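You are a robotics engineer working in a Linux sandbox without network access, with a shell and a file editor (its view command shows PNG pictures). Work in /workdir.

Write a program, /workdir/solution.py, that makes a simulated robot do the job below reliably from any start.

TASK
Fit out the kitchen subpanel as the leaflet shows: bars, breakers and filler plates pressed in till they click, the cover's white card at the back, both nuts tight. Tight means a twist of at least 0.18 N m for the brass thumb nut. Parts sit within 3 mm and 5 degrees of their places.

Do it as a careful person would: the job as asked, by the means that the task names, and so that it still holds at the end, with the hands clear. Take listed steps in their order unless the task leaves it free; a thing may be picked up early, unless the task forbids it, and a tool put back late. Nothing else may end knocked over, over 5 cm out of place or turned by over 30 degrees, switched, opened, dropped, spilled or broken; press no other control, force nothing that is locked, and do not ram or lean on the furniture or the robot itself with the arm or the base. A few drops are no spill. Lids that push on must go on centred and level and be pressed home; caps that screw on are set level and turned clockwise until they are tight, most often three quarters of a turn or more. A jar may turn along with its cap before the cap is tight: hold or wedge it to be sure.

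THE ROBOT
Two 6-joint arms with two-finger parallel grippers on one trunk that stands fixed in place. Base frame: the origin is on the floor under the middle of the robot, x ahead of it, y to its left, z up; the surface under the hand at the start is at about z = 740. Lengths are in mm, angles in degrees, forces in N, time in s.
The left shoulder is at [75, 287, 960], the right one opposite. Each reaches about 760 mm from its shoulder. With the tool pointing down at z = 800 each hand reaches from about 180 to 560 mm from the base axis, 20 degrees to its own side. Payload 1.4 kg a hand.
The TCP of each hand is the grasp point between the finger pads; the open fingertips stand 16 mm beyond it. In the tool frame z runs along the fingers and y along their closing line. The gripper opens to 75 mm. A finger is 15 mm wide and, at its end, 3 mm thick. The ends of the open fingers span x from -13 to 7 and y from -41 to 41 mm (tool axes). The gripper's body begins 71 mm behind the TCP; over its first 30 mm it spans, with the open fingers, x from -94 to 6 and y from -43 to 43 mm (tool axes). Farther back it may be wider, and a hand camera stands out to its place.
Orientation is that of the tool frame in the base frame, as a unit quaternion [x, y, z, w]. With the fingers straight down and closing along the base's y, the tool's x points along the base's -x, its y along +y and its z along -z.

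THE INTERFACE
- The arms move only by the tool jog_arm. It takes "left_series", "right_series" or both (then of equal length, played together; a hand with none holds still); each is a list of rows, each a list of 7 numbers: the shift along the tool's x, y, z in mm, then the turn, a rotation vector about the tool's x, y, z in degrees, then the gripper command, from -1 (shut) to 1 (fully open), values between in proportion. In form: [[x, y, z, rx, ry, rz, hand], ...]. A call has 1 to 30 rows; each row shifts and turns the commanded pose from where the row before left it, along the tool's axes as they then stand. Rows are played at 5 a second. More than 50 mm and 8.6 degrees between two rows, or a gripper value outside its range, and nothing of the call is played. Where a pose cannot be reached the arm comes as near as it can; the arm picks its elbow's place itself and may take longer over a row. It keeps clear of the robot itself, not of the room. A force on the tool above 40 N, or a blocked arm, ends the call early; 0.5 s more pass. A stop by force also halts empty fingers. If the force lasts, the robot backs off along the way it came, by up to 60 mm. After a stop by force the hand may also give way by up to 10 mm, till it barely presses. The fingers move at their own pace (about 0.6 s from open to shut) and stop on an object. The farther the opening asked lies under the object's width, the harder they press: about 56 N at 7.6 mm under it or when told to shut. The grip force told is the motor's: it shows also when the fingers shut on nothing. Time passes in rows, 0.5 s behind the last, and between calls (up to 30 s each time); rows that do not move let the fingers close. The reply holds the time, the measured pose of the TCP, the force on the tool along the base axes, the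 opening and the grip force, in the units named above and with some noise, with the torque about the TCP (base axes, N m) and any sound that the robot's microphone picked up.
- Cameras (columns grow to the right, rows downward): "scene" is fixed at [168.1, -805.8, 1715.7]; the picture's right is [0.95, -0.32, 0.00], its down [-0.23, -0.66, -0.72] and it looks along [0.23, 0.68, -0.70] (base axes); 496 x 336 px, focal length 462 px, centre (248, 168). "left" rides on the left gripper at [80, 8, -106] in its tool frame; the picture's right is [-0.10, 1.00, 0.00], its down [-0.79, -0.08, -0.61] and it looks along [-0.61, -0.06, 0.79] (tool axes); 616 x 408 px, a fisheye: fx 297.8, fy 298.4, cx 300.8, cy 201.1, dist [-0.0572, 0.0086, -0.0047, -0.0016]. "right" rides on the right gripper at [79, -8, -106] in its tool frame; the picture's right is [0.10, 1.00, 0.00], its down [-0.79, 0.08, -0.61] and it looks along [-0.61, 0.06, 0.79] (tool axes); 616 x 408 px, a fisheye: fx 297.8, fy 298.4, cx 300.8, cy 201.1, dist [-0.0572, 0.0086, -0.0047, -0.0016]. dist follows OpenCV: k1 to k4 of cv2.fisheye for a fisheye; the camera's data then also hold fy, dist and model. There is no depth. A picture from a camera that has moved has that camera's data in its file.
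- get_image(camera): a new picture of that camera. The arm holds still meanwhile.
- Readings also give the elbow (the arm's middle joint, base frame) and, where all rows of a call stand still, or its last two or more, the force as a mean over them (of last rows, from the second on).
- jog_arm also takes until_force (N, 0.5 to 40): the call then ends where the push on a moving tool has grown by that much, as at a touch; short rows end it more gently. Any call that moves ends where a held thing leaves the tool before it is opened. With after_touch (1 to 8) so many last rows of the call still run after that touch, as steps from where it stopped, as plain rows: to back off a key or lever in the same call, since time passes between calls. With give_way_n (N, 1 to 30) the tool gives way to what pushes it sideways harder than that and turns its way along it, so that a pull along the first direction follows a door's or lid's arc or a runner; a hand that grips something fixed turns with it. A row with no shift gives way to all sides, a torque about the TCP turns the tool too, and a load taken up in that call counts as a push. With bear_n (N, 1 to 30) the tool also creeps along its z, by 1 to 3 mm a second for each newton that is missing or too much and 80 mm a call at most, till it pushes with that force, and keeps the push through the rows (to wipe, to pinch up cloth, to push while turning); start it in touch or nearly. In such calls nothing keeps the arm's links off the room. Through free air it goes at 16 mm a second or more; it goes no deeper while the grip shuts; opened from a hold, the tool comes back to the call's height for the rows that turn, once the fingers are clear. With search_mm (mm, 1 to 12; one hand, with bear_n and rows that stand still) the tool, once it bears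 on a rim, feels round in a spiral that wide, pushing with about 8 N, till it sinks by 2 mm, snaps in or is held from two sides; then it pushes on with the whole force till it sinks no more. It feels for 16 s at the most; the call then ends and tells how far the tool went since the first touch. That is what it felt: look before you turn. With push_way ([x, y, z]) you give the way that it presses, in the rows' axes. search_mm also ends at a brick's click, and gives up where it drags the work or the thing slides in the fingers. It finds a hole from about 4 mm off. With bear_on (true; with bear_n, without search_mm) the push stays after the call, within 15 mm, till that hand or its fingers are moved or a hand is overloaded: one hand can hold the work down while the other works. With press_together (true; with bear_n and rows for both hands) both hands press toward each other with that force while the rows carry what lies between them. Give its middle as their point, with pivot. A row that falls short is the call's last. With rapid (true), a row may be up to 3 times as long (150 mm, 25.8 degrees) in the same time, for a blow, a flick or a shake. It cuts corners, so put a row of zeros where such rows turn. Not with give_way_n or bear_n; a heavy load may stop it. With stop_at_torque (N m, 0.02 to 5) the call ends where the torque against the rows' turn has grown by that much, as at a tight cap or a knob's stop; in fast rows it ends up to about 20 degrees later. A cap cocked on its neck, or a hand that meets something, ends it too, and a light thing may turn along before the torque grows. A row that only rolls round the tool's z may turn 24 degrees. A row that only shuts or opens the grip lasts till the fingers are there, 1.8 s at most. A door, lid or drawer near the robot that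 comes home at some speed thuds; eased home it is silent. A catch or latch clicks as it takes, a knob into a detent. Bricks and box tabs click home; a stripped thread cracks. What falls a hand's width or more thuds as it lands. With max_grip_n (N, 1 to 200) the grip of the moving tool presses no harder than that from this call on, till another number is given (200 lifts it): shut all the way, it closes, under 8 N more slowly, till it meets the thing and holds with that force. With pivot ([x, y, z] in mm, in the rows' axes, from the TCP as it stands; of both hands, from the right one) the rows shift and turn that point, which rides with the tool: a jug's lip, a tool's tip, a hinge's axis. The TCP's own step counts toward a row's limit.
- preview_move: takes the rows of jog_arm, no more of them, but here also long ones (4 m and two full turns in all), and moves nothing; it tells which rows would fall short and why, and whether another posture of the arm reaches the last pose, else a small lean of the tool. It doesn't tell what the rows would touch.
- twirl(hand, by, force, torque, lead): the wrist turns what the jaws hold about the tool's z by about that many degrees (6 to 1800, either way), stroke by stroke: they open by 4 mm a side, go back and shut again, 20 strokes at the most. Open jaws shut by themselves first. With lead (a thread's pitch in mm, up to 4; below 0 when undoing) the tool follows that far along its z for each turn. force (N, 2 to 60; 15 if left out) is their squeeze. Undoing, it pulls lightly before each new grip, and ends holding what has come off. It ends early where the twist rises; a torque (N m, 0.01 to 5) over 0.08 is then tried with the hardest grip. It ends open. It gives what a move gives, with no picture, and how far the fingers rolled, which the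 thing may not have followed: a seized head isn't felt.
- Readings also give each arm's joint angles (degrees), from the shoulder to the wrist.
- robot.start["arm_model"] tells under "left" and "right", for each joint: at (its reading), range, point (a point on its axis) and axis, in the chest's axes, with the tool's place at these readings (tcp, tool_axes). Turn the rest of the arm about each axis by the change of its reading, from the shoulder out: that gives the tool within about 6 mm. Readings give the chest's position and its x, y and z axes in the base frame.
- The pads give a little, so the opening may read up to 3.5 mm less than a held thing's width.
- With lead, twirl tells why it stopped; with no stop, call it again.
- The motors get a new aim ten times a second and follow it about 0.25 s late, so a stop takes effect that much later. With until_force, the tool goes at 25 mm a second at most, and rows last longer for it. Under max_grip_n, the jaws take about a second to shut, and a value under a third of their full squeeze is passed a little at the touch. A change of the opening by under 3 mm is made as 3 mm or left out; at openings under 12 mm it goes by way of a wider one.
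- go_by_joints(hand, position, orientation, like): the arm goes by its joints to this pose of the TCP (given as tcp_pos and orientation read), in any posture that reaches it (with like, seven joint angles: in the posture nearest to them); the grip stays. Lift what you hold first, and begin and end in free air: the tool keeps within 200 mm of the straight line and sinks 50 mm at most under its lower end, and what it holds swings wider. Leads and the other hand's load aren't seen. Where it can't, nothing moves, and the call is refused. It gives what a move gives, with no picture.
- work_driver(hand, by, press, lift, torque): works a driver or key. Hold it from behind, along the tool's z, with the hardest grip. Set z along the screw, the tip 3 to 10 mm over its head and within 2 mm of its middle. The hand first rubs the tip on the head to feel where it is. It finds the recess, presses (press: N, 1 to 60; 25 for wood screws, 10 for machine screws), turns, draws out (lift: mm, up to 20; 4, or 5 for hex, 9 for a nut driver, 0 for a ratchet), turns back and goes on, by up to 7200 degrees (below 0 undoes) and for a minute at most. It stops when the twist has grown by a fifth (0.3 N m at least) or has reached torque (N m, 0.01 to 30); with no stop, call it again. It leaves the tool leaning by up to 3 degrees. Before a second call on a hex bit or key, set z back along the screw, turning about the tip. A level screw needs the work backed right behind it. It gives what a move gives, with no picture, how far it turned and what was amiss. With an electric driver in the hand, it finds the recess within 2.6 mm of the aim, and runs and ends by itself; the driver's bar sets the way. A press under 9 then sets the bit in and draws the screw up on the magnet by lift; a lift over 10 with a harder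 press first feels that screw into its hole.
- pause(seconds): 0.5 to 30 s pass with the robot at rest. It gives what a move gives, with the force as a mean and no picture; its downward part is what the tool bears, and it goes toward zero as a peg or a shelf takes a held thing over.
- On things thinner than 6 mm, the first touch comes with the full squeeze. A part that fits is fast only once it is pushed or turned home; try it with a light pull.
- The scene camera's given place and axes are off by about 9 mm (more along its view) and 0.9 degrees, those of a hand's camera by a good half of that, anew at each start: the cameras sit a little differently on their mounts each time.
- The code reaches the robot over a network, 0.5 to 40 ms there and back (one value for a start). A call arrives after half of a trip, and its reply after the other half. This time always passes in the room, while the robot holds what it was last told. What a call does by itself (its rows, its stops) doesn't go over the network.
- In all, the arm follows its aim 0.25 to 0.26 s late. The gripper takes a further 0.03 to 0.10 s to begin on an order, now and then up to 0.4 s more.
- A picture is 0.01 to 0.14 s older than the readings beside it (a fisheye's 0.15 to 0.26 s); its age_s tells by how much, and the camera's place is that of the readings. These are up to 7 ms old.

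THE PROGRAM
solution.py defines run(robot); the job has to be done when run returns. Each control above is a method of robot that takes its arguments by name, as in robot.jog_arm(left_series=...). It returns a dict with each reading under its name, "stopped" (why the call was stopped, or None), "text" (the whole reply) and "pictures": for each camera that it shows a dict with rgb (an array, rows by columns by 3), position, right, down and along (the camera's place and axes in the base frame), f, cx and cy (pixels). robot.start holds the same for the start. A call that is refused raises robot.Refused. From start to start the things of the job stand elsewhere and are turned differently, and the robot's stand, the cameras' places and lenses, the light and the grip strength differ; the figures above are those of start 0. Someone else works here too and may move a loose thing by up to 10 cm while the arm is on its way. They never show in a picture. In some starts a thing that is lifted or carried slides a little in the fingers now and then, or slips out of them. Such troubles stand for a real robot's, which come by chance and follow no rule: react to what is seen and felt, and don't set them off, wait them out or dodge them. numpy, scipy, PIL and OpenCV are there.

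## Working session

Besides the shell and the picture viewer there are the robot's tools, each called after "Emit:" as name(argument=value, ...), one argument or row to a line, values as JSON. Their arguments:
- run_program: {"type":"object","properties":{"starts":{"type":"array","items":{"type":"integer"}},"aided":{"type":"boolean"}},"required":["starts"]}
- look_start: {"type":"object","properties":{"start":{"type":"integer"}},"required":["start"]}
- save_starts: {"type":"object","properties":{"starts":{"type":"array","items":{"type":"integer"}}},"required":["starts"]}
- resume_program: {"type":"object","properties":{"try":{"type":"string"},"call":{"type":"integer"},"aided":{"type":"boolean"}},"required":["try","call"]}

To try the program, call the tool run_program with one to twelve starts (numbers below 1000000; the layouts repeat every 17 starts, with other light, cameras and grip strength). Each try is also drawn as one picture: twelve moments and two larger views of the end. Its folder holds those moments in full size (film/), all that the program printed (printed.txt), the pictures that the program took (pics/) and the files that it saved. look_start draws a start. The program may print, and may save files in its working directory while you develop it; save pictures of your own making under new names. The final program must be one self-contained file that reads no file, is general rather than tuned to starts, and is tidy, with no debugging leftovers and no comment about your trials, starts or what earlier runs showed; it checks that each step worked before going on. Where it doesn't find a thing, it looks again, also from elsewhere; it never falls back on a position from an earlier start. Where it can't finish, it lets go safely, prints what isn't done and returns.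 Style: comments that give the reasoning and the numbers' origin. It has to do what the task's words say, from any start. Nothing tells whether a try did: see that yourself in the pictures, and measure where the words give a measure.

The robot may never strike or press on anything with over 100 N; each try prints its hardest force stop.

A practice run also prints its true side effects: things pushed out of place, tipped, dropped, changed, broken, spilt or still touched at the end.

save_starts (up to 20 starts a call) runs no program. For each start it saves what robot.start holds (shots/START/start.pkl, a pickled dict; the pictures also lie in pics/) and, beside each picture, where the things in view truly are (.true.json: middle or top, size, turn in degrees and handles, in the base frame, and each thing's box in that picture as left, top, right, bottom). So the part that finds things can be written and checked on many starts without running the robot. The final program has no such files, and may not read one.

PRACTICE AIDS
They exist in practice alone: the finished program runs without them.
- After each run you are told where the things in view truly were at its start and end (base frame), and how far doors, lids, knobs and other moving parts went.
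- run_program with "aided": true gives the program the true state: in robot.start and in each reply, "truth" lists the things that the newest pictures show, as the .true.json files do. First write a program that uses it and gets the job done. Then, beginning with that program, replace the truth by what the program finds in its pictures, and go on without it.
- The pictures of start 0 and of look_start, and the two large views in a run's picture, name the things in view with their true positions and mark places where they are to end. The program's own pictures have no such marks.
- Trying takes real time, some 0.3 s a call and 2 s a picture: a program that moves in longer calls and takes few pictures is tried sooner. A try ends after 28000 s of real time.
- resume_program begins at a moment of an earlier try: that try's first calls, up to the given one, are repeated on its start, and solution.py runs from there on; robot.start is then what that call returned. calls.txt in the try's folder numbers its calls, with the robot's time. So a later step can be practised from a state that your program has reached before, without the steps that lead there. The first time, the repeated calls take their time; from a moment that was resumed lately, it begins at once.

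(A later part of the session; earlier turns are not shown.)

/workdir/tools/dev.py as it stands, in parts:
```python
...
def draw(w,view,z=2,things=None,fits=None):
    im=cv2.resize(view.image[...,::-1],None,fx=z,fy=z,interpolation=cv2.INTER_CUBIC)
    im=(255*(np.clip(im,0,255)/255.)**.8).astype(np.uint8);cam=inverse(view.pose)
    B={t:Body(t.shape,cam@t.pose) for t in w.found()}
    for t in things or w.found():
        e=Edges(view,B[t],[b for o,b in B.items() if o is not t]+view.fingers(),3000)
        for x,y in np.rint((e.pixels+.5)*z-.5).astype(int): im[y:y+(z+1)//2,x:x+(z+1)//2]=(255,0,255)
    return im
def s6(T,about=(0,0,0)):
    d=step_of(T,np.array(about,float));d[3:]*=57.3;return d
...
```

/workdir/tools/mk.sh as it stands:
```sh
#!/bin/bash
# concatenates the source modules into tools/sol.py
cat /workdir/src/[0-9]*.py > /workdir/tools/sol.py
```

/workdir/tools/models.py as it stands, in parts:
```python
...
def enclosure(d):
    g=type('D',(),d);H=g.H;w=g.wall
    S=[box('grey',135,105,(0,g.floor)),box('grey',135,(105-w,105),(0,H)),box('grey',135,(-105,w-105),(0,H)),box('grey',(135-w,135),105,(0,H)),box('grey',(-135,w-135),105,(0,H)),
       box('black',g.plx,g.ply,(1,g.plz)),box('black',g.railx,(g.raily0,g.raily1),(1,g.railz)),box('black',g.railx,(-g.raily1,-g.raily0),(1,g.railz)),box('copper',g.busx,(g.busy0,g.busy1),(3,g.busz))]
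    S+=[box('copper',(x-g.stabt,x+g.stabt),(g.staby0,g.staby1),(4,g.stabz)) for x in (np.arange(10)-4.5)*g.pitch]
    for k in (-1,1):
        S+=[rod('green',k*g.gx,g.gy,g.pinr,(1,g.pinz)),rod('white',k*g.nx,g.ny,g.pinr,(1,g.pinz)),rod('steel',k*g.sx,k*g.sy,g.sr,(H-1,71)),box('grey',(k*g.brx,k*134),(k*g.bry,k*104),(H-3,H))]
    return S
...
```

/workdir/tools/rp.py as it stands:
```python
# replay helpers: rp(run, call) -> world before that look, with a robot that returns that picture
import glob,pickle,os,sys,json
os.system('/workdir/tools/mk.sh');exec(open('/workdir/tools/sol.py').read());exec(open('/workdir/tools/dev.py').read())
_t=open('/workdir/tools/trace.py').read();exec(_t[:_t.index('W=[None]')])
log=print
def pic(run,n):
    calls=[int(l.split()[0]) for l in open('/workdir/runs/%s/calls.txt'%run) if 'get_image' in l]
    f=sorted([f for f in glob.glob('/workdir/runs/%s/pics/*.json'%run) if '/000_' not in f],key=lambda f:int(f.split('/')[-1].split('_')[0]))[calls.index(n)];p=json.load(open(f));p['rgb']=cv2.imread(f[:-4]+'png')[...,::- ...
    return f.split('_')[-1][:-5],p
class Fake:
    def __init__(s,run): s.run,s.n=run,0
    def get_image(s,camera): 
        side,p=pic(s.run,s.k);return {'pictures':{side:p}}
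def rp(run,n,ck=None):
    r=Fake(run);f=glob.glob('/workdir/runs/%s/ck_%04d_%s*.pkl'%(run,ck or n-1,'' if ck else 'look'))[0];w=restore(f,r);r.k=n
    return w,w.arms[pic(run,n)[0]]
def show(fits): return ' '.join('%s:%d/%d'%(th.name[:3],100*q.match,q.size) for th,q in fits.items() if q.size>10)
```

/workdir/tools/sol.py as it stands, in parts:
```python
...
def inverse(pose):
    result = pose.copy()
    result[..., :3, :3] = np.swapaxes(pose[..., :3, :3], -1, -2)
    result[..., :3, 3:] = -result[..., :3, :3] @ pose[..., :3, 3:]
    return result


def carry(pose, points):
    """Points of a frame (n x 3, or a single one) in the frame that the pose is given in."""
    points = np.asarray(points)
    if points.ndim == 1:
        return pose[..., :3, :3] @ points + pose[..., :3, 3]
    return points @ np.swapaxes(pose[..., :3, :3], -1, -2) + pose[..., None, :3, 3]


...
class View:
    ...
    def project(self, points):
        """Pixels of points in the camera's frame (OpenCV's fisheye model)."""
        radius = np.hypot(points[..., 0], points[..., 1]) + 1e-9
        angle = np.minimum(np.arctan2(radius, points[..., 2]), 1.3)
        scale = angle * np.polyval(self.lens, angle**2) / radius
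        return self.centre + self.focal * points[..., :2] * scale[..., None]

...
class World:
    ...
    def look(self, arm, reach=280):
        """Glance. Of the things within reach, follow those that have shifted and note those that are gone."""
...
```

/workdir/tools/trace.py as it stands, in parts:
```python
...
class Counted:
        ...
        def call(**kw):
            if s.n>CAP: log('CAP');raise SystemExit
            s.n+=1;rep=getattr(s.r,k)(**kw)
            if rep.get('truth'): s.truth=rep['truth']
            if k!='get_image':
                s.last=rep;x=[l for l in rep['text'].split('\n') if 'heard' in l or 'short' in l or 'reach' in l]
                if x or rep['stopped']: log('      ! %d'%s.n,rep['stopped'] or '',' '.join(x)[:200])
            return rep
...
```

Emit:
run_program(
  starts=[51,64,53,54,56,58,59,61,62,63],
  aided=true,
)

```text
start 51: the program ran to its end; ended at 1747 s after 1014 calls; force stops 0; side effects: none; picture: runs/032_start51/film.png
truly, at the start (base frame, mm): subpanel enclosure middle [463.0, 160.0, 775.0], turned -96.0 degrees; subpanel cover middle [539.0, 494.0, 753.0], turned 90.0 degrees; black double breaker middle [361.0, -59.0, 782.0], turned -7.0 degrees; red single breaker middle [448.0, -66.0, 782.0], turned 87.0 degrees; red single breaker middle [404.0, -184.0, 782.0], turned -91.0 degrees; yellow single breaker middle [515.0, -160.0, 782.0], turned -91.0 degrees; blue single breaker middle [405.0, -129.0, 782.0], turned -91.0 degrees; green single breaker middle [516.0, -107.0, 782.0], turned -91.0 degrees; blue single breaker middle [403.0, -239.0, 782.0], turned -91.0 degrees; white neutral bar middle [591.0, -107.0, 761.0], turned -91.0 degrees; green ground bar middle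 [628.0, -214.0, 761.0], turned -91.0 degrees; white filler plate middle [505.0, -207.0, 756.0], turned -91.0 degrees; white filler plate middle [504.0, -257.0, 756.0], turned -91.0 degrees; brass thumb nut middle [691.0, 27.0, 748.0], turned -166.0 degrees; breaker carrier middle [500.0, -152.0, 748.0], turned -91.0 degrees
truly, at the end (base frame, mm): subpanel enclosure middle [464.0, 160.0, 775.0], turned -96.0 degrees; subpanel cover middle [464.0, 161.0, 808.0], turned -96.0 degrees; black double breaker middle [472.0, 236.0, 782.0], turned -96.0 degrees; red single breaker middle [469.0, 207.0, 782.0], turned -96.0 degrees; red single breaker middle [467.0, 188.0, 782.0], turned -96.0 degrees; yellow single breaker middle [465.0, 170.0, 782.0], turned -97.0 degrees; blue single breaker middle [461.0, 132.0, 782.0], turned -97.0 degrees; green single breaker middle [459.0, 113.0, 782.0], turned -97.0 degrees; blue single breaker middle [457.0, 94.0, 782.0], turned -96.0 degrees; white filler plate middle [463.0, 152.0, 799.0], turned -97.0 degrees; white filler plate middle [455.0, 76.0, 799.0], turned -96.0 degrees; brass thumb nut middle [532.0, 40.0, 805.0], turned 107.0 degrees; brass thumb nut middle [396.0, 280.0, 805.0], turned -57.0 degrees; breaker carrier middle [500.0, -152.0, 748.0], turned -91.0 degrees
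Setback: the nut isn't where it was
Setback: no way to fetch the nut
Setback: no way to fetch the nut
Setback: no way to fetch the nut
Setback: stopped in row 6 (right hand): the held thing left the tool; the commanded pose is now the measured one
Setback: the ground bar slipped out of the fingers
Setback: the nut isn't where it was
Setback: it doesn't go home
The subpanel is fitted out.

start 64: the program ran to its end; ended at 2253 s after 1619 calls; force stops 0; side effects: none; picture: runs/032_start64/film.png
truly, at the start (base frame, mm): subpanel enclosure middle [512.0, 234.0, 775.0], turned -86.0 degrees; subpanel cover middle [453.0, 597.0, 753.0], turned 74.0 degrees; black double breaker middle [324.0, 84.0, 763.0], turned 124.0 degrees; red single breaker middle [505.0, 33.0, 782.0], turned -90.0 degrees; red single breaker middle [395.0, -100.0, 782.0], turned -90.0 degrees; yellow single breaker middle [505.0, -73.0, 782.0], turned -90.0 degrees; blue single breaker middle [395.0, -45.0, 782.0], turned -90.0 degrees; green single breaker middle [505.0, -20.0, 782.0], turned -90.0 degrees; blue single breaker middle [395.0, -155.0, 782.0], turned -90.0 degrees; white neutral bar middle [580.0, -18.0, 761.0], turned -90.0 degrees; green ground bar middle [671.0, -96.0, 753.0], turned -134.0 degrees; white filler plate middle [497.0, -120.0, 756.0], turned -90.0 degrees; white filler plate middle [497.0, -170.0, 756.0], turned -90.0 degrees; brass thumb nut middle [563.0, -156.0, 757.0], turned 138.0 degrees; brass thumb nut middle [683.0, 152.0, 748.0], turned -107.0 degrees; breaker carrier middle [490.0, -65.0, 748.0], turned -90.0 degrees
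truly, at the end (base frame, mm): subpanel enclosure middle [478.0, 232.0, 775.0], turned -86.0 degrees; subpanel cover middle [478.0, 233.0, 808.0], turned -86.0 degrees; black double breaker middle [472.0, 307.0, 782.0], turned -87.0 degrees; yellow single breaker middle [477.0, 241.0, 782.0], turned -86.0 degrees; blue single breaker middle [480.0, 203.0, 782.0], turned -86.0 degrees; green single breaker middle [481.0, 184.0, 782.0], turned -86.0 degrees; blue single breaker middle [483.0, 165.0, 782.0], turned -86.0 degrees; white filler plate middle [497.0, -120.0, 756.0], turned -90.0 degrees; white filler plate middle [491.0, -166.0, 756.0], turned -92.0 degrees; brass thumb nut middle [532.0, 142.0, 805.0], turned -150.0 degrees; brass thumb nut middle [390.0, 338.0, 805.0], turned 131.0 degrees
Setback: the ground bar isn't where it was
Setback: no way to bring a ground bar to its place
Setback: stopped in row 3 (left hand): the held thing left the tool; the commanded pose is now the measured one
Setback: the ground bar slipped out of the fingers
Setback: the nut slipped out of the fingers
Setback: it doesn't go home
Setback: it doesn't go home
Setback: it doesn't go home
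Setback: it doesn't go home
Setback: it doesn't go home
Setback: it doesn't go home
Setback: it doesn't go home
Setback: it doesn't go home
Setback: it doesn't go home
Setback: it doesn't go home
Not done: nut, filler, filler

start 53: the program ran to its end; ended at 1198 s after 656 calls; force stops 0; side effects: none; picture: runs/032_start53/film.png
truly, at the start (base frame, mm): subpanel enclosure middle [364.0, 197.0, 775.0], turned -120.0 degrees; subpanel cover middle [369.0, 555.0, 753.0], turned 75.0 degrees; black double breaker middle [292.0, -32.0, 782.0], turned -89.0 degrees; red single breaker middle [402.0, -20.0, 782.0], turned -89.0 degrees; red single breaker middle [295.0, -155.0, 782.0], turned -89.0 degrees; yellow single breaker middle [404.0, -125.0, 782.0], turned -89.0 degrees; blue single breaker middle [210.0, -90.0, 753.0], turned -179.0 degrees; green single breaker middle [403.0, -72.0, 782.0], turned -89.0 degrees; blue single breaker middle [296.0, -210.0, 782.0], turned -89.0 degrees; white neutral bar middle [478.0, -69.0, 761.0], turned -89.0 degrees; green ground bar middle [520.0, -175.0, 761.0], turned -89.0 degrees; white filler plate middle [397.0, -173.0, 756.0], turned -89.0 degrees; white filler plate middle [398.0, -223.0, 756.0], turned -89.0 degrees; brass thumb nut middle [474.0, -211.0, 757.0], turned -89.0 degrees; brass thumb nut middle [517.0, -7.0, 757.0], turned 57.0 degrees; breaker carrier middle [389.0, -118.0, 748.0], turned -89.0 degrees
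truly, at the end (base frame, mm): subpanel enclosure middle [364.0, 197.0, 775.0], turned -120.0 degrees; subpanel cover middle [365.0, 198.0, 808.0], turned -120.0 degrees; black double breaker middle [402.0, 263.0, 782.0], turned -119.0 degrees; red single breaker middle [378.0, 222.0, 782.0], turned -120.0 degrees; red single breaker middle [388.0, 238.0, 782.0], turned -120.0 degrees; yellow single breaker middle [369.0, 205.0, 782.0], turned -120.0 degrees; blue single breaker middle [331.0, 139.0, 782.0], turned -121.0 degrees; green single breaker middle [340.0, 156.0, 782.0], turned -120.0 degrees; blue single breaker middle [350.0, 172.0, 782.0], turned -120.0 degrees; white filler plate middle [360.0, 189.0, 799.0], turned -120.0 degrees; white filler plate middle [322.0, 124.0, 799.0], turned -121.0 degrees; brass thumb nut middle [377.0, 60.0, 805.0], turned -68.0 degrees; brass thumb nut middle [351.0, 334.0, 805.0], turned 66.0 degrees; breaker carrier middle [389.0, -118.0, 748.0], turned -89.0 degrees
The subpanel is fitted out.

start 54: the program ran to its end; ended at 1575 s after 925 calls; force stops 0; side effects: none; picture: runs/032_start54/film.png
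truly, at the start (base frame, mm): subpanel enclosure middle [484.0, 159.0, 775.0], turned -163.0 degrees; subpanel cover middle [493.0, 462.0, 753.0], turned 94.0 degrees; black double breaker middle [395.0, -127.0, 782.0], turned -90.0 degrees; red single breaker middle [484.0, -42.0, 749.0], turned -54.0 degrees; red single breaker middle [395.0, -250.0, 782.0], turned -90.0 degrees; yellow single breaker middle [505.0, -223.0, 782.0], turned -90.0 degrees; blue single breaker middle [395.0, -195.0, 782.0], turned -90.0 degrees; green single breaker middle [505.0, -170.0, 782.0], turned -90.0 degrees; blue single breaker middle [395.0, -305.0, 782.0], turned -90.0 degrees; white neutral bar middle [580.0, -168.0, 761.0], turned -90.0 degrees; green ground bar middle [676.0, -286.0, 748.0], turned -62.0 degrees; white filler plate middle [497.0, -270.0, 756.0], turned -90.0 degrees; white filler plate middle [497.0, -320.0, 756.0], turned -90.0 degrees; brass thumb nut middle [600.0, -285.0, 757.0], turned 58.0 degrees; brass thumb nut middle [623.0, -80.0, 752.0], turned -91.0 degrees; breaker carrier middle [490.0, -215.0, 748.0], turned -90.0 degrees
truly, at the end (base frame, mm): subpanel enclosure middle [484.0, 159.0, 775.0], turned -163.0 degrees; subpanel cover middle [485.0, 159.0, 808.0], turned -163.0 degrees; black double breaker middle [557.0, 181.0, 782.0], turned -163.0 degrees; red single breaker middle [511.0, 167.0, 782.0], turned -162.0 degrees; red single breaker middle [530.0, 173.0, 782.0], turned -163.0 degrees; yellow single breaker middle [493.0, 162.0, 782.0], turned -163.0 degrees; blue single breaker middle [421.0, 139.0, 782.0], turned -162.0 degrees; green single breaker middle [439.0, 145.0, 782.0], turned -163.0 degrees; blue single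 breaker middle [457.0, 151.0, 782.0], turned -163.0 degrees; white filler plate middle [476.0, 156.0, 799.0], turned 17.0 degrees; white filler plate middle [403.0, 133.0, 799.0], turned 18.0 degrees; brass thumb nut middle [400.0, 50.0, 805.0], turned -63.0 degrees; brass thumb nut middle [568.0, 268.0, 805.0], turned -132.0 degrees; breaker carrier middle [490.0, -215.0, 748.0], turned -90.0 degrees
The subpanel is fitted out.

start 56: the program ran to its end; ended at 1320 s after 731 calls; force stops 0; side effects: none; picture: runs/032_start56/film.png
truly, at the start (base frame, mm): subpanel enclosure middle [364.0, 141.0, 775.0], turned -82.0 degrees; subpanel cover middle [406.0, 430.0, 753.0], turned -176.0 degrees; black double breaker middle [295.0, -77.0, 782.0], turned -90.0 degrees; red single breaker middle [405.0, -67.0, 782.0], turned -90.0 degrees; red single breaker middle [295.0, -200.0, 782.0], turned -90.0 degrees; yellow single breaker middle [405.0, -173.0, 782.0], turned -90.0 degrees; blue single breaker middle [295.0, -145.0, 782.0], turned -90.0 degrees; green single breaker middle [405.0, -120.0, 782.0], turned -90.0 degrees; blue single breaker middle [295.0, -255.0, 782.0], turned -90.0 degrees; white neutral bar middle [480.0, -118.0, 761.0], turned -90.0 degrees; green ground bar middle [555.0, -204.0, 755.0], turned -63.0 degrees; white filler plate middle [397.0, -220.0, 756.0], turned -90.0 degrees; white filler plate middle [397.0, -270.0, 756.0], turned -90.0 degrees; brass thumb nut middle [474.0, -241.0, 757.0], turned -116.0 degrees; brass thumb nut middle [540.0, -18.0, 748.0], turned -45.0 degrees; breaker carrier middle [390.0, -165.0, 748.0], turned -90.0 degrees
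truly, at the end (base frame, mm): subpanel enclosure middle [364.0, 141.0, 775.0], turned -82.0 degrees; subpanel cover middle [365.0, 142.0, 808.0], turned -82.0 degrees; black double breaker middle [353.0, 217.0, 782.0], turned -82.0 degrees; red single breaker middle [357.0, 188.0, 782.0], turned -82.0 degrees; red single breaker middle [360.0, 170.0, 782.0], turned -82.0 degrees; yellow single breaker middle [363.0, 151.0, 782.0], turned -81.0 degrees; blue single breaker middle [368.0, 113.0, 782.0], turned -82.0 degrees; green single breaker middle [371.0, 94.0, 782.0], turned -82.0 degrees; blue single breaker middle [374.0, 76.0, 782.0], turned -83.0 degrees; white filler plate middle [366.0, 133.0, 799.0], turned -82.0 degrees; white filler plate middle [377.0, 58.0, 799.0], turned -82.0 degrees; brass thumb nut middle [460.0, 42.0, 805.0], turned 125.0 degrees; brass thumb nut middle [269.0, 241.0, 805.0], turned 129.0 degrees; breaker carrier middle [390.0, -165.0, 748.0], turned -90.0 degrees
Setback: stopped in row 3 (right hand): the held thing left the tool; the commanded pose is now the measured one
Setback: the ground bar slipped out of the fingers
Setback: stopped in row 7 (right hand): the held thing left the tool; the commanded pose is now the measured one
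Setback: the blue breaker slipped out of the fingers
The subpanel is fitted out.

start 58: the program ran to its end; ended at 1662 s after 1060 calls; force stops 0; side effects: none; picture: runs/032_start58/film.png
truly, at the start (base frame, mm): subpanel enclosure middle [520.0, 284.0, 775.0], turned 7.0 degrees; subpanel cover middle [483.0, 610.0, 753.0], turned -32.0 degrees; black double breaker middle [329.0, 48.0, 768.0], turned 161.0 degrees; red single breaker middle [422.0, 87.0, 754.0], turned 90.0 degrees; red single breaker middle [395.0, -100.0, 782.0], turned -90.0 degrees; yellow single breaker middle [505.0, -73.0, 782.0], turned -90.0 degrees; blue single breaker middle [395.0, -45.0, 782.0], turned -90.0 degrees; green single breaker middle [505.0, -20.0, 782.0], turned -90.0 degrees; blue single breaker middle [395.0, -155.0, 782.0], turned -90.0 degrees; white neutral bar middle [580.0, -18.0, 761.0], turned -90.0 degrees; green ground bar middle [648.0, -97.0, 757.0], turned -115.0 degrees; white filler plate middle [474.0, -122.0, 756.0], turned 100.0 degrees; white filler plate middle [497.0, -170.0, 756.0], turned -90.0 degrees; brass thumb nut middle [565.0, -148.0, 757.0], turned -46.0 degrees; brass thumb nut middle [646.0, 75.0, 753.0], turned -16.0 degrees; breaker carrier middle [490.0, -65.0, 748.0], turned -90.0 degrees
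truly, at the end (base frame, mm): subpanel enclosure middle [520.0, 284.0, 775.0], turned 7.0 degrees; subpanel cover middle [521.0, 284.0, 808.0], turned 7.0 degrees; black double breaker middle [444.0, 275.0, 782.0], turned 7.0 degrees; red single breaker middle [473.0, 278.0, 782.0], turned 6.0 degrees; red single breaker middle [492.0, 281.0, 782.0], turned 7.0 degrees; yellow single breaker middle [510.0, 283.0, 782.0], turned 6.0 degrees; blue single breaker middle [548.0, 288.0, 782.0], turned 7.0 degrees; green single breaker middle [567.0, 290.0, 782.0], turned 7.0 degrees; blue single breaker middle [586.0, 292.0, 782.0], turned 6.0 degrees; white filler plate middle [530.0, 285.0, 799.0], turned -173.0 degrees; white filler plate middle [606.0, 295.0, 799.0], turned 7.0 degrees; brass thumb nut middle [621.0, 377.0, 805.0], turned 58.0 degrees; brass thumb nut middle [418.0, 191.0, 805.0], turned -20.0 degrees
Setback: the blue breaker slipped out of the fingers
The subpanel is fitted out.

start 59: the program ran to its end; ended at 2175 s after 1535 calls; force stops 0; side effects: none; picture: runs/032_start59/film.png
truly, at the start (base frame, mm): subpanel enclosure middle [481.0, 209.0, 775.0], turned -49.0 degrees; subpanel cover middle [517.0, 570.0, 753.0], turned -106.0 degrees; black double breaker middle [395.0, -27.0, 782.0], turned -90.0 degrees; red single breaker middle [505.0, -17.0, 782.0], turned -90.0 degrees; red single breaker middle [395.0, -150.0, 782.0], turned -90.0 degrees; yellow single breaker middle [505.0, -123.0, 782.0], turned -90.0 degrees; blue single breaker middle [395.0, -95.0, 782.0], turned -90.0 degrees; green single breaker middle [505.0, -70.0, 782.0], turned -90.0 degrees; blue single breaker middle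 [395.0, -205.0, 782.0], turned -90.0 degrees; white neutral bar middle [580.0, -68.0, 761.0], turned -90.0 degrees; green ground bar middle [707.0, -149.0, 748.0], turned 82.0 degrees; white filler plate middle [497.0, -170.0, 756.0], turned -90.0 degrees; white filler plate middle [497.0, -220.0, 756.0], turned -90.0 degrees; brass thumb nut middle [573.0, -210.0, 757.0], turned -90.0 degrees; brass thumb nut middle [623.0, -30.0, 757.0], turned -90.0 degrees; breaker carrier middle [490.0, -115.0, 748.0], turned -90.0 degrees
truly, at the end (base frame, mm): subpanel enclosure middle [481.0, 209.0, 775.0], turned -49.0 degrees; subpanel cover middle [482.0, 208.0, 808.0], turned -49.0 degrees; black double breaker middle [431.0, 266.0, 782.0], turned -49.0 degrees; red single breaker middle [450.0, 244.0, 782.0], turned -49.0 degrees; red single breaker middle [462.0, 230.0, 782.0], turned -49.0 degrees; yellow single breaker middle [475.0, 216.0, 782.0], turned -48.0 degrees; blue single breaker middle [500.0, 187.0, 782.0], turned -50.0 degrees; green single breaker middle [512.0, 173.0, 782.0], turned -49.0 degrees; blue single breaker middle [524.0, 158.0, 782.0], turned -49.0 degrees; white filler plate middle [488.0, 201.0, 799.0], turned -50.0 degrees; white filler plate middle [538.0, 144.0, 799.0], turned 132.0 degrees; brass thumb nut middle [615.0, 176.0, 805.0], turned 18.0 degrees; brass thumb nut middle [347.0, 241.0, 805.0], turned -70.0 degrees; breaker carrier middle [489.0, -115.0, 748.0], turned -90.0 degrees
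Setback: it doesn't go home
Setback: it doesn't go home
Setback: it doesn't go home
Setback: it doesn't go home
Setback: it doesn't go home
Setback: it doesn't go home
Setback: it doesn't go home
The subpanel is fitted out.

start 61: the program ran to its end; ended at 791 s after 495 calls; force stops 0; side effects: none; picture: runs/032_start61/film.png
truly, at the start (base frame, mm): subpanel enclosure middle [441.0, 292.0, 775.0], turned 24.0 degrees; subpanel cover middle [464.0, 626.0, 753.0], turned 97.0 degrees; black double breaker middle [345.0, 73.0, 782.0], turned -90.0 degrees; red single breaker middle [455.0, 83.0, 782.0], turned -90.0 degrees; red single breaker middle [345.0, -50.0, 782.0], turned -90.0 degrees; yellow single breaker middle [455.0, -23.0, 782.0], turned -90.0 degrees; blue single breaker middle [345.0, 5.0, 782.0], turned -90.0 degrees; green single breaker middle [455.0, 30.0, 782.0], turned -90.0 degrees; blue single breaker middle [345.0, -105.0, 782.0], turned -90.0 degrees; white neutral bar middle [530.0, 32.0, 761.0], turned -90.0 degrees; green ground bar middle [632.0, -57.0, 751.0], turned 52.0 degrees; white filler plate middle [447.0, -70.0, 756.0], turned -90.0 degrees; white filler plate middle [464.0, -125.0, 756.0], turned -99.0 degrees; brass thumb nut middle [523.0, -110.0, 757.0], turned -90.0 degrees; brass thumb nut middle [613.0, 112.0, 748.0], turned -174.0 degrees; breaker carrier middle [440.0, -15.0, 748.0], turned -90.0 degrees
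truly, at the end (base frame, mm): subpanel enclosure middle [440.0, 293.0, 775.0], turned 24.0 degrees; subpanel cover middle [464.0, 626.0, 753.0], turned 97.0 degrees; black double breaker middle [370.0, 262.0, 782.0], turned 24.0 degrees; red single breaker middle [396.0, 274.0, 782.0], turned 24.0 degrees; red single breaker middle [414.0, 281.0, 782.0], turned 23.0 degrees; yellow single breaker middle [431.0, 289.0, 782.0], turned 23.0 degrees; blue single breaker middle [466.0, 305.0, 782.0], turned 23.0 degrees; green single breaker middle [400.0, 2.0, 782.0], turned 24.0 degrees; blue single breaker middle [501.0, 320.0, 782.0], turned 24.0 degrees; white neutral bar middle [413.0, 353.0, 756.0], turned -156.0 degrees; green ground bar middle [467.0, 233.0, 756.0], turned 25.0 degrees; white filler plate middle [447.0, -70.0, 756.0], turned -90.0 degrees; white filler plate middle [464.0, -125.0, 756.0], turned -99.0 degrees; brass thumb nut middle [523.0, -110.0, 757.0], turned -90.0 degrees; brass thumb nut middle [613.0, 112.0, 748.0], turned -174.0 degrees
Setback: stopped in row 5 (left hand): the held thing left the tool; the commanded pose is now the measured one
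Setback: the green breaker slipped out of the fingers
Setback: stopped in row 5 (left hand): the held thing left the tool; the commanded pose is now the measured one
Setback: the green breaker slipped out of the fingers
Setback: no way to bring a green breaker to its place
Setback: no way to bring a green breaker to its place
Setback: no way to bring a green breaker to its place
Setback: no way to bring a green breaker to its place
Setback: no way to bring a green breaker to its place
Setback: no way to bring a green breaker to its place
Setback: it doesn't go home
Not done: green breaker, cover, nut, nut, filler, filler

start 62: the program ran to its end; ended at 1380 s after 812 calls; force stops 0; side effects: none; picture: runs/032_start62/film.png
truly, at the start (base frame, mm): subpanel enclosure middle [424.0, 195.0, 775.0], turned -91.0 degrees; subpanel cover middle [458.0, 480.0, 753.0], turned -4.0 degrees; black double breaker middle [345.0, -27.0, 782.0], turned -90.0 degrees; red single breaker middle [419.0, 28.0, 773.0], turned -100.0 degrees; red single breaker middle [345.0, -150.0, 782.0], turned -90.0 degrees; yellow single breaker middle [455.0, -123.0, 782.0], turned -90.0 degrees; blue single breaker middle [284.0, -90.0, 758.0], turned 180.0 degrees; green single breaker middle [455.0, -70.0, 782.0], turned -90.0 degrees; blue single breaker middle [345.0, -205.0, 782.0], turned -90.0 degrees; white neutral bar middle [530.0, -68.0, 761.0], turned -90.0 degrees; green ground bar middle [611.0, -194.0, 755.0], turned -178.0 degrees; white filler plate middle [447.0, -170.0, 756.0], turned -90.0 degrees; white filler plate middle [447.0, -220.0, 756.0], turned -90.0 degrees; brass thumb nut middle [523.0, -210.0, 757.0], turned -90.0 degrees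; brass thumb nut middle [573.0, -30.0, 757.0], turned -90.0 degrees; breaker carrier middle [440.0, -115.0, 748.0], turned -90.0 degrees
truly, at the end (base frame, mm): subpanel enclosure middle [424.0, 195.0, 775.0], turned -91.0 degrees; subpanel cover middle [425.0, 195.0, 808.0], turned -91.0 degrees; black double breaker middle [425.0, 271.0, 782.0], turned -92.0 degrees; red single breaker middle [425.0, 243.0, 782.0], turned -92.0 degrees; red single breaker middle [424.0, 224.0, 782.0], turned -92.0 degrees; yellow single breaker middle [424.0, 205.0, 782.0], turned -91.0 degrees; blue single breaker middle [423.0, 167.0, 782.0], turned -91.0 degrees; green single breaker middle [423.0, 148.0, 782.0], turned -92.0 degrees; blue single breaker middle [423.0, 129.0, 782.0], turned -91.0 degrees; white filler plate middle [424.0, 185.0, 799.0], turned -91.0 degrees; white filler plate middle [423.0, 109.0, 799.0], turned 88.0 degrees; brass thumb nut middle [502.0, 82.0, 805.0], turned -131.0 degrees; breaker carrier middle [440.0, -115.0, 748.0], turned -90.0 degrees
The subpanel is fitted out.

start 63: the program ran to its end; ended at 1232 s after 682 calls; force stops 1, the hardest at 64 N; side effects: none; picture: runs/032_start63/film.png
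truly, at the start (base frame, mm): subpanel enclosure middle [459.0, 303.0, 775.0], turned 95.0 degrees; subpanel cover middle [453.0, 630.0, 753.0], turned 168.0 degrees; black double breaker middle [279.0, 108.0, 767.0], turned -180.0 degrees; red single breaker middle [455.0, 83.0, 782.0], turned -90.0 degrees; red single breaker middle [345.0, -50.0, 782.0], turned -90.0 degrees; yellow single breaker middle [455.0, -23.0, 782.0], turned -90.0 degrees; blue single breaker middle [345.0, 5.0, 782.0], turned -90.0 degrees; green single breaker middle [455.0, 30.0, 782.0], turned -90.0 degrees; blue single breaker middle [345.0, -105.0, 782.0], turned -90.0 degrees; white neutral bar middle [530.0, 32.0, 761.0], turned -90.0 degrees; green ground bar middle [622.0, -48.0, 753.0], turned -33.0 degrees; white filler plate middle [447.0, -70.0, 756.0], turned -90.0 degrees; white filler plate middle [471.0, -119.0, 756.0], turned 54.0 degrees; brass thumb nut middle [523.0, -110.0, 757.0], turned -90.0 degrees; brass thumb nut middle [573.0, 70.0, 757.0], turned -90.0 degrees; breaker carrier middle [440.0, -15.0, 748.0], turned -90.0 degrees
truly, at the end (base frame, mm): subpanel enclosure middle [459.0, 303.0, 775.0], turned 95.0 degrees; subpanel cover middle [459.0, 302.0, 808.0], turned 95.0 degrees; black double breaker middle [466.0, 227.0, 782.0], turned 95.0 degrees; red single breaker middle [462.0, 274.0, 782.0], turned 94.0 degrees; red single breaker middle [463.0, 255.0, 782.0], turned 95.0 degrees; yellow single breaker middle [460.0, 293.0, 782.0], turned 95.0 degrees; blue single breaker middle [454.0, 369.0, 782.0], turned 95.0 degrees; green single breaker middle [455.0, 350.0, 782.0], turned 95.0 degrees; blue single breaker middle [457.0, 331.0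, 782.0], turned 94.0 degrees; white filler plate middle [458.0, 311.0, 799.0], turned -85.0 degrees; white filler plate middle [451.0, 387.0, 799.0], turned 95.0 degrees; brass thumb nut middle [370.0, 407.0, 805.0], turned -124.0 degrees; brass thumb nut middle [549.0, 198.0, 805.0], turned -83.0 degrees
The subpanel is fitted out.
```

```bash
cd /workdir; grep -v "^    look" runs/032_start64/log.txt | sed -n '/INSTALL nut/,$p' | cut -c1-170 | grep -v turned | head -90
```

```text
INSTALL nut [685 t1089 c272] 378MB
  plan 0.6s nut [625.  48. 756.] yaw-166 tilt3 left fam11 tilt43>40 skew0 FINAL
  take [685 t1089 c274]
    down [-0.1  0.1  1.1  0.  -0.1  0.1] [-1.  0.  1.]
  took True w25.4/25.2 [ 0.5 -0.3 -0.5  0.1  3.3 -0.1]
  plan 0.0s nut [617.  51. 849.] yaw-170 tilt4 left fam-1 tilt40>43 skew0 FINAL
  insert [695 t1104 c276] tilt43
  stroke left 28 tilt20 z19.7
    down [ 0.7 -0.6  0.3 -0.1  0.2 -0.1] [ 0. -0.  0.]
      ! 773 stopped in row 22 (left hand): the torque grew by the amount asked; the commanded pose is now the measured one 
      ! 778 stopped in row 3 (left hand): the torque grew by the amount asked; the commanded pose is now the measured one 
INSTALL nut [780 t1309 c291] 378MB
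  plan 0.5s nut [ 571. -145.  756.] yaw158 tilt2 right fam3 tilt19>20 skew0 [451. -40. 748.] up1.0
  take [780 t1309 c292]
    down [ 1.2  0.2  0.3  0.1 -0.  -0. ] [-1. -0.  1.]
  took True w25.4/25.2 [ 0.1 -0.1 -1.2 -0.  -0.8 -0. ]
  plan 0.5s nut [ 566. -149.  854.] yaw163 tilt0 right fam-1 tilt19>19 skew0 [449. -33. 748.] up1.0
  set_down [793 t1331 c296]
    down [-0.4  1.4 -1.1  0.1 -0.  -0.1] [-4. -2.  1.]
  lies nut [451. -31. 756.] yaw143 tilt0 [-0.6 -2.5  0.2 -0.   0.  -1.3]
  plan 0.0s nut [451. -31. 756.] yaw143 tilt0 left fam0 tilt30>30 skew0 FINAL
  take [808 t1351 c301]
    down [ 0.3  0.4  0.1  0.2  0.  -0. ] [-1.  2.  1.]
      ! 817 stopped in row 5 (left hand): the held thing left the tool; the commanded pose is now the measured one 
 SETBACK [817 t1370 c302] the nut slipped out of the fingers
 RECOVER [818 t1371 c302] ['nut']
  plan 0.0s nut [449. -31. 757.] yaw131 tilt2 left fam1 tilt28>30 skew0 FINAL
  take [826 t1388 c305]
    down [ 0.2  0.1  1.3 -0.  -0.2  0.2] [ 0. -0.  0.]
  took True w25.7/25.2 [ 1.2  0.  -2.9  0.3  0.9 -0.1]
  plan 0.0s nut [446. -28. 853.] yaw123 tilt2 left fam-1 tilt29>31 skew0 FINAL
  insert [836 t1406 c307] tilt31
    follow nut
 SETBACK [896 t1466 c319] it doesn't go home
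  plan 0.7s nut [573. 133. 839.] yaw155 tilt2 left fam-1 tilt39>37 skew0 [537. 130. 796.] up1.0
  set_down [896 t1466 c320]
    down [-3.  -0.3 -0.5  0.  -0.7 -0.1] [ 0. -0.  2.]
  lies nut [542. 128. 804.] yaw154 tilt0 [-5.7 -0.3  0.3 -0.  -0.  -4.6]
  plan 0.0s nut [542. 128. 804.] yaw154 tilt0 left fam2 tilt30>30 skew0 FINAL
  take [910 t1482 c322]
    down [ 0.8 -0.4 -0.4 -0.2  0.1  0.1] [-1.  0.  1.]
  took True w25.4/25.2 [-0.6  0.1 -1.1 -0.2  1.   0.1]
  plan 0.0s nut [538. 127. 852.] yaw151 tilt2 left fam-1 tilt29>31 skew0 FINAL
  insert [919 t1494 c325] tilt31
    follow nut
 SETBACK [970 t1547 c334] it doesn't go home
  plan 0.4s nut [576. 133. 836.] yaw140 tilt2 left fam-1 tilt44>42 skew0 [553. 157. 796.] up1.0
  set_down [970 t1547 c335]
    down [-2.4  0.6 -0.4 -0.1 -0.6  0.1] [-1. -0.  1.]
  lies nut [557. 155. 804.] yaw118 tilt0 [-3.9 -2.7  0.2 -0.1  0.   2.6]
  plan 0.0s nut [557. 155. 804.] yaw118 tilt0 left fam3 tilt30>30 skew0 FINAL
  take [984 t1563 c337]
    down [ 1.1 -0.7  0.   0.2  0.1  0.2] [-1.  0.  1.]
  took True w25.4/25.2 [-0.4 -0.1 -0.5  0.1 -0.3 -0.1]
  plan 0.0s nut [554. 153. 851.] yaw111 tilt1 left fam-1 tilt29>30 skew0 FINAL
  insert [993 t1574 c339] tilt30
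    follow nut
 SETBACK [1052 t1632 c351] it doesn't go home
  PUT BACK [1052 t1632 c351]
FAILED INSTALL nut
 RECOVER [1059 t1642 c351] ['nut']
INSTALL nut [1065 t1652 c353] 378MB
  plan 0.0s nut [557. 153. 804.] yaw109 tilt1 left fam3 tilt30>30 skew0 FINAL
  take [1065 t1652 c353]
    down [ 1.1 -0.4  0.6  0.1  0.2  0.2] [-0. -0. -0.]
  took True w25.4/25.2 [ 1.4 -0.1  0.3 -0.  -0.1  0. ]
  plan 0.0s nut [554. 156. 851.] yaw102 tilt1 left fam-1 tilt29>30 skew0 FINAL
  insert [1075 t1666 c356] tilt30
 SETBACK [1124 t1717 c366] it doesn't go home
  plan 0.5s nut [568. 137. 834.] yaw125 tilt1 left fam-1 tilt34>33 skew0 [531. 155. 796.] up1.0
  set_down [1124 t1717 c367]
    down [-2.7  0.1 -0.1 -0.1 -0.7  0.3] [-1.  0.  2.]
  lies nut [533. 156. 804.] yaw108 tilt0 [ 0.6 -2.3  0.1  0.1  0.   0.5]
  plan 0.0s nut [533. 156. 804.] yaw108 tilt0 left fam4 tilt30>30 skew0 FINAL
  take [1138 t1733 c369]
    down [ 0.6  0.1  0.4  0.   0.  -0. ] [-1.  1. -0.]
  took True w25.4/25.2 [-0.4  0.1 -1.7 -0.1  1.1  0.1]
  plan 0.0s nut [528. 157. 855.] yaw100 tilt2 left fam-1 tilt29>31 skew0 FINAL
  insert [1147 t1745 c372] tilt31
    follow nut
 SETBACK [1219 t1817 c387] it doesn't go home
  plan 0.6s nut [576. 135. 840.] yaw110 tilt2 left fam-1 tilt42>40 skew0 [547. 177. 795.] up1.0
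  set_down [1219 t1817 c388]
    down [-3.4  0.3  0.  -0.2 -0.7  0.1] [ 2. -0.  1.]
  lies nut [553. 175. 804.] yaw93 tilt0 [-3.1 -5.4  0.2  0.   0.  -1.6]
  plan 0.0s nut [553. 175. 804.] yaw93 tilt0 left fam5 tilt30>30 skew0 FINAL
  take [1233 t1832 c390]
    down [ 0.6  0.3 -0.7 -0.1  0.1  0.1] [-1.  1.  1.]
  took True w25.7/25.2 [-1.7  0.1 -1.6  0.1  0.4 -0. ]
  plan 0.0s nut [548. 173. 856.] yaw88 tilt1 left fam-1 tilt29>30 skew0 FINAL
```

```bash
cd /workdir; sed -n '/insert \[836/,/SETBACK \[896/p' runs/032_start64/log.txt | cut -c1-200 | head -42
```

```text
  insert [836 t1406 c307] tilt31
    look 838 l d0.7/0.2 enc:61/17 nut:74/44 hand[ 1.   0.2  0.5  0.2 -0.5 -0. ] rel[ 2.4  2.1 60.8  0.4 -0.1  0.1] F[ 6. -2. -0.] TRUE[ 2.8 -0.8 59. ] 59.0/1
    look 841 l d2.6/0.3 enc:51/17 nut:73/42 hand[-0.2 -0.  -0.1 -0.  -0.1  0. ] rel[-0.6  2.6 33.6  0.4  0.  -0.2] F[0. 0. 1.] TRUE[ 2.9  1.2 32. ] 59.0/1
    look 843 l d1.0/0.2 enc:40/20 nut:75/42 hand[ 0.4 -0.   0.2  0.  -0.  -0. ] rel[-0.4  0.3 24.8  0.   0.2 -0.1] F[1. 1. 0.] TRUE[ 2.   2.2 23. ] 59.0/1
    look 845 l d0.6/0.1 enc:22/16 nut:67/39 hand[-1.2 -0.2 -0.5  0.2 -0.6  0.1] rel[-10.   -1.2   8.1  -0.1   1.3   0. ] F[-1.  1.  4.] TRUE[ 4.6 10.1  7. ] 59.0/0
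    look 849 l d0.4/0.0 enc:40/20 nut:73/42 hand[ 0.8  0.4  0.4  0.5 -0.9 -0. ] rel[ 0.3 -1.  24.1  0.3 -0.8 -0. ] F[ 2. -1. -0.] TRUE[-0.   1.4 23. ] 59.0/2
    look 851 l d0.6/0.1 enc:28/15 nut:58/40 hand[-0.4 -0.6 -0.1 -0.8  2.  -0.1] rel[-8.6 -2.4 14.5 -1.   4.1  0.1] F[-0.  0.  4.] TRUE[ 3.5  9.2 13. ] 59.0/1
    look 855 l d0.4/0.1 enc:54/17 nut:72/45 hand[ 0.6  0.3  0.3  0.8 -2.7  0. ] rel[-1.   0.1 32.5  0.4 -1.5  0.1] F[1. 1. 0.] TRUE[ 2.   2.2 31. ] 59.0/2
    look 857 l d0.9/0.2 enc:28/22 nut:71/42 hand[-0.4  0.  -0.2  0.   0.2  0. ] rel[ 0.   0.9 13.4 -0.2 -0.4  0.3] F[ 0. -0.  7.] TRUE[ 1.9  0.3 12. ] 59.0/1
    look 861 l d1.5/0.1 enc:46/17 nut:63/44 hand[ 0.2  0.2  0.3 -0.2  1.5 -0. ] rel[-1.3  2.  27.9 -0.1  2.   0.2] F[ 2. -1. -0.] TRUE[ 3.   2.2 26. ] 59.0/1
    look 863 l d2.1/0.1 enc:48/17 nut:71/44 hand[ 0.2 -0.2 -0.1  0.  -2.1 -0. ] rel[-1.2  1.9 28.8 -0.  -1.3 -0.4] F[-2.  1.  0.] TRUE[ 4.   2.1 27. ] 58.0/2
    look 865 l d1.0/0.1 enc:23/22 nut:70/44 hand[-0.5  0.1 -0.2  0.3  0.4  0.1] rel[ 3.4 -0.8 16.6  0.6 -0.9  0.1] F[ 1. -1.  0.] TRUE[-1.3 -1.5 15. ] 59.0/2
    look 868 l d0.7/0.1 enc:42/17 nut:62/42 hand[ 0.4 -0.   0.4 -0.3  1.3 -0.1] rel[-1.2 -3.3 34.6 -0.5  2.3  0.2] F[-0.  0.  0.] TRUE[-0.8  4.5 33. ] 59.0/0
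    look 870 l d0.7/0.1 enc:45/25 nut:72/42 hand[-0.2 -0.2 -0.3  0.3 -1.5  0. ] rel[ 2.4 -2.6 23.6  0.2 -1.9  0.2] F[-2.  1.  0.] TRUE[-2.1  0.5 22. ] 59.0/3
    look 872 l d0.7/0.1 enc:31/21 nut:70/42 hand[-0.4  0.2 -0.2 -0.1  0.1  0. ] rel[ 0.5 -2.4 16.4 -0.1 -0.5  0. ] F[ 1.  0. -1.] TRUE[-2.   1.5 15. ] 59.0/1
    look 874 l d0.7/0.1 enc:26/15 nut:58/39 hand[ 0.3 -0.2  0.4 -0.6  1.3 -0.1] rel[-7.  -2.  14.8 -1.1  3.6 -0.1] F[ 0. -0.  4.] TRUE[ 3.4  8.2 13. ] 59.0/1
    look 878 l d1.9/0.1 enc:41/17 nut:69/46 hand[-0.1  0.2 -0.3  0.4 -1.4  0. ] rel[-2.8  1.7 33.8  0.1 -0.6 -0.3] F[-2.  1. -0.] TRUE[ 4.1  3.1 33. ] 58.0/1
    look 880 l d1.8/0.1 enc:48/17 nut:72/44 hand[ 0.4 -0.1  0.1  0.4 -0.1 -0.1] rel[-0.4  2.  26.2  0.6 -0.5 -0.4] F[-0.  1. -1.] TRUE[ 2.9  1.2 25. ] 58.0/1
    look 882 l d1.0/0.1 enc:39/20 nut:60/39 hand[-0.5 -0.  -0.  -0.6  2.7  0. ] rel[-1.5 -1.4 20.  -0.5  2.7  0.2] F[ 1. -0.  1.] TRUE[ 0.1  3.4 19. ] 59.0/1
    look 884 l d1.0/0.2 enc:32/15 nut:65/42 hand[-0.6 -0.1 -0.6  0.1 -1.2  0.1] rel[-9.2 -2.3 13.7 -0.4  1.   0.2] F[-3.  0.  3.] TRUE[ 3.5  9.2 13. ] 59.0/1
    look 888 l d0.9/0.1 enc:54/18 nut:73/44 hand[ 0.9  0.1  0.6  0.5 -1.9 -0.1] rel[ 0.4 -1.2 27.1  0.2 -1.5  0.1] F[ 2. -1. -0.] TRUE[-0.   1.4 26. ] 59.0/2
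    follow nut
    look 890 l d0.9/0.0 enc:27/24 nut:66/43 hand[ 2.   0.3  0.7 -0.3 -2.9 -0.1] rel[ 4.3  0.1 22.2 -0.  -3.3 -0. ] F[ 2. -1. -0.] TRUE[-0.2 -0.6 20. ] 59.0/1
    look 892 l d1.1/0.1 enc:39/19 nut:62/43 hand[ 0.  -0.  -0.   0.1 -0.3  0. ] rel[ 0.4  1.5 19.   0.1 -0.3 -0.1] F[ 1. -0. -1.] TRUE[ 3.   2.2 17. ] 59.0/2
    look 894 l d1.0/0.1 nut:65/43 hand[-0.1 -0.   0.  -0.1  0.5  0. ] rel[-7.   0.6  9.7 -0.3  2.5 -0. ] F[-0.  0.  2.] TRUE[5.5 9.  8. ] 59.0/4
 SETBACK [896 t1466 c319] it doesn't go home
```

```bash
cd /workdir; grep -v "^    look" runs/032_start59/log.txt | grep -n "INSTALL\|SETBACK\|insert" | cut -c1-120 | sed -n 18,70p
```

```text
157:  insert [417 t662 c156] tilt20
160:INSTALL cover [443 t693 c163] 316MB
182:  insert [507 t774 c181] tilt11
183:INSTALL nut [525 t803 c192] 316MB
189:  insert [536 t823 c198] tilt41
206:INSTALL nut [619 t1032 c213] 334MB
220:  insert [659 t1089 c220] tilt28
222: SETBACK [708 t1141 c229] it doesn't go home
232:  insert [731 t1169 c235] tilt31
233: SETBACK [782 t1222 c244] it doesn't go home
243:  insert [807 t1251 c250] tilt30
244: SETBACK [859 t1306 c259] it doesn't go home
262:  insert [907 t1363 c270] tilt31
264: SETBACK [965 t1422 c281] it doesn't go home
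266:FAILED INSTALL nut
268:INSTALL nut [978 t1442 c283] 334MB
274:  insert [988 t1457 c286] tilt30
275: SETBACK [1045 t1512 c295] it doesn't go home
293:  insert [1092 t1568 c305] tilt30
294: SETBACK [1168 t1642 c319] it doesn't go home
304:  insert [1191 t1668 c324] tilt31
306: SETBACK [1252 t1729 c335] it doesn't go home
316:  insert [1277 t1758 c341] tilt29
340:INSTALL filler [1437 t2027 c362] 334MB
354:  insert [1473 t2079 c368] tilt11
357:INSTALL filler [1487 t2098 c372] 334MB
371:  insert [1518 t2150 c378] tilt11
```

```bash
cd /workdir/tools; cat t59.py; cat > t63.py <<'E'
# t63.py run call... : zoom on the held part at those looks (raw | overlay after the look)
exec(open('rp.py').read())
ims=[]
for n in map(int,sys.argv[2:]):
    w,arm=rp(sys.argv[1],n);f=w.look(arm);v=w.view;print(n,show(f),s6(w.enclosure.local) if w.enclosure.parent else '')
    th=arm.held;c=v.project(carry(inverse(v.pose),carry(th.pose,(0,0,-5)))).astype(int);z=4;r=150
    for im in (cv2.resize((255*(v.image[...,::-1].clip(0,255)/255)**.7).astype(np.uint8),None,fx=z,fy=z,interpolation=cv2.INTER_CUBIC),draw(w,v,z)):
        im=cv2.copyMakeBorder(im,300,300,300,300,0);ims.append(im[z*c[1]+300-200:z*c[1]+300+200,z*c[0]+300-190:z*c[0]+300+190])
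while len(ims)%4: ims.append(0*ims[0])
cv2.imwrite('../v/a.png',np.vstack([np.hstack(ims[i:i+4]) for i in range(0,len(ims),4)]))
E
python3 t63.py 032_start64 838 841 843 857 870 872
```

```text
# t59.py run call... : overlays after each look (2 per row)
exec(open('rp.py').read())
run=sys.argv[1];ims=[]
for n in map(int,sys.argv[2:]):
    w,a=rp(run,n);f=w.glance(a);print(n,show(f));im=draw(w,w.view,2);ims.append(cv2.resize(im,None,fx=.65,fy=.65,interpolation=cv2.INTER_AREA))
if len(ims)%2: ims.append(0*ims[0])
cv2.imwrite('../v/a.png',np.vstack([np.hstack(ims[i:i+2]) for i in range(0,len(ims),2)]))
838 cov:92/206 enc:61/17 car:66/250 lea:98/293 nut:74/44 fil:74/39 fil:65/17 [  1.2  -0.8 -55.2  -0.1  -0.2  -0.1]
841 cov:87/243 enc:51/17 car:66/247 lea:99/332 nut:73/42 fil:70/36 [  1.2  -0.8 -55.2  -0.1  -0.1  -0.1]
843 cov:83/249 enc:40/20 car:68/221 lea:98/322 nut:75/42 fil:72/31 [  1.2  -0.8 -55.2  -0.1  -0.1  -0.1]
857 cov:82/234 enc:28/22 car:70/191 lea:98/323 blu:63/23 gre:75/17 blu:80/13 nut:71/42 fil:67/26 [  1.3  -0.8 -55.1  -0.1  -0.1  -0.1]
870 cov:84/251 enc:45/25 car:69/210 lea:99/326 blu:77/15 nut:72/42 fil:67/29 [  1.3  -0.8 -55.1  -0.   -0.1  -0.1]
872 cov:82/239 enc:31/21 car:71/188 lea:99/319 blu:72/18 gre:71/14 blu:74/12 nut:70/42 fil:67/27 [  1.3  -0.8 -55.1  -0.   -0.1  -0.1]
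```

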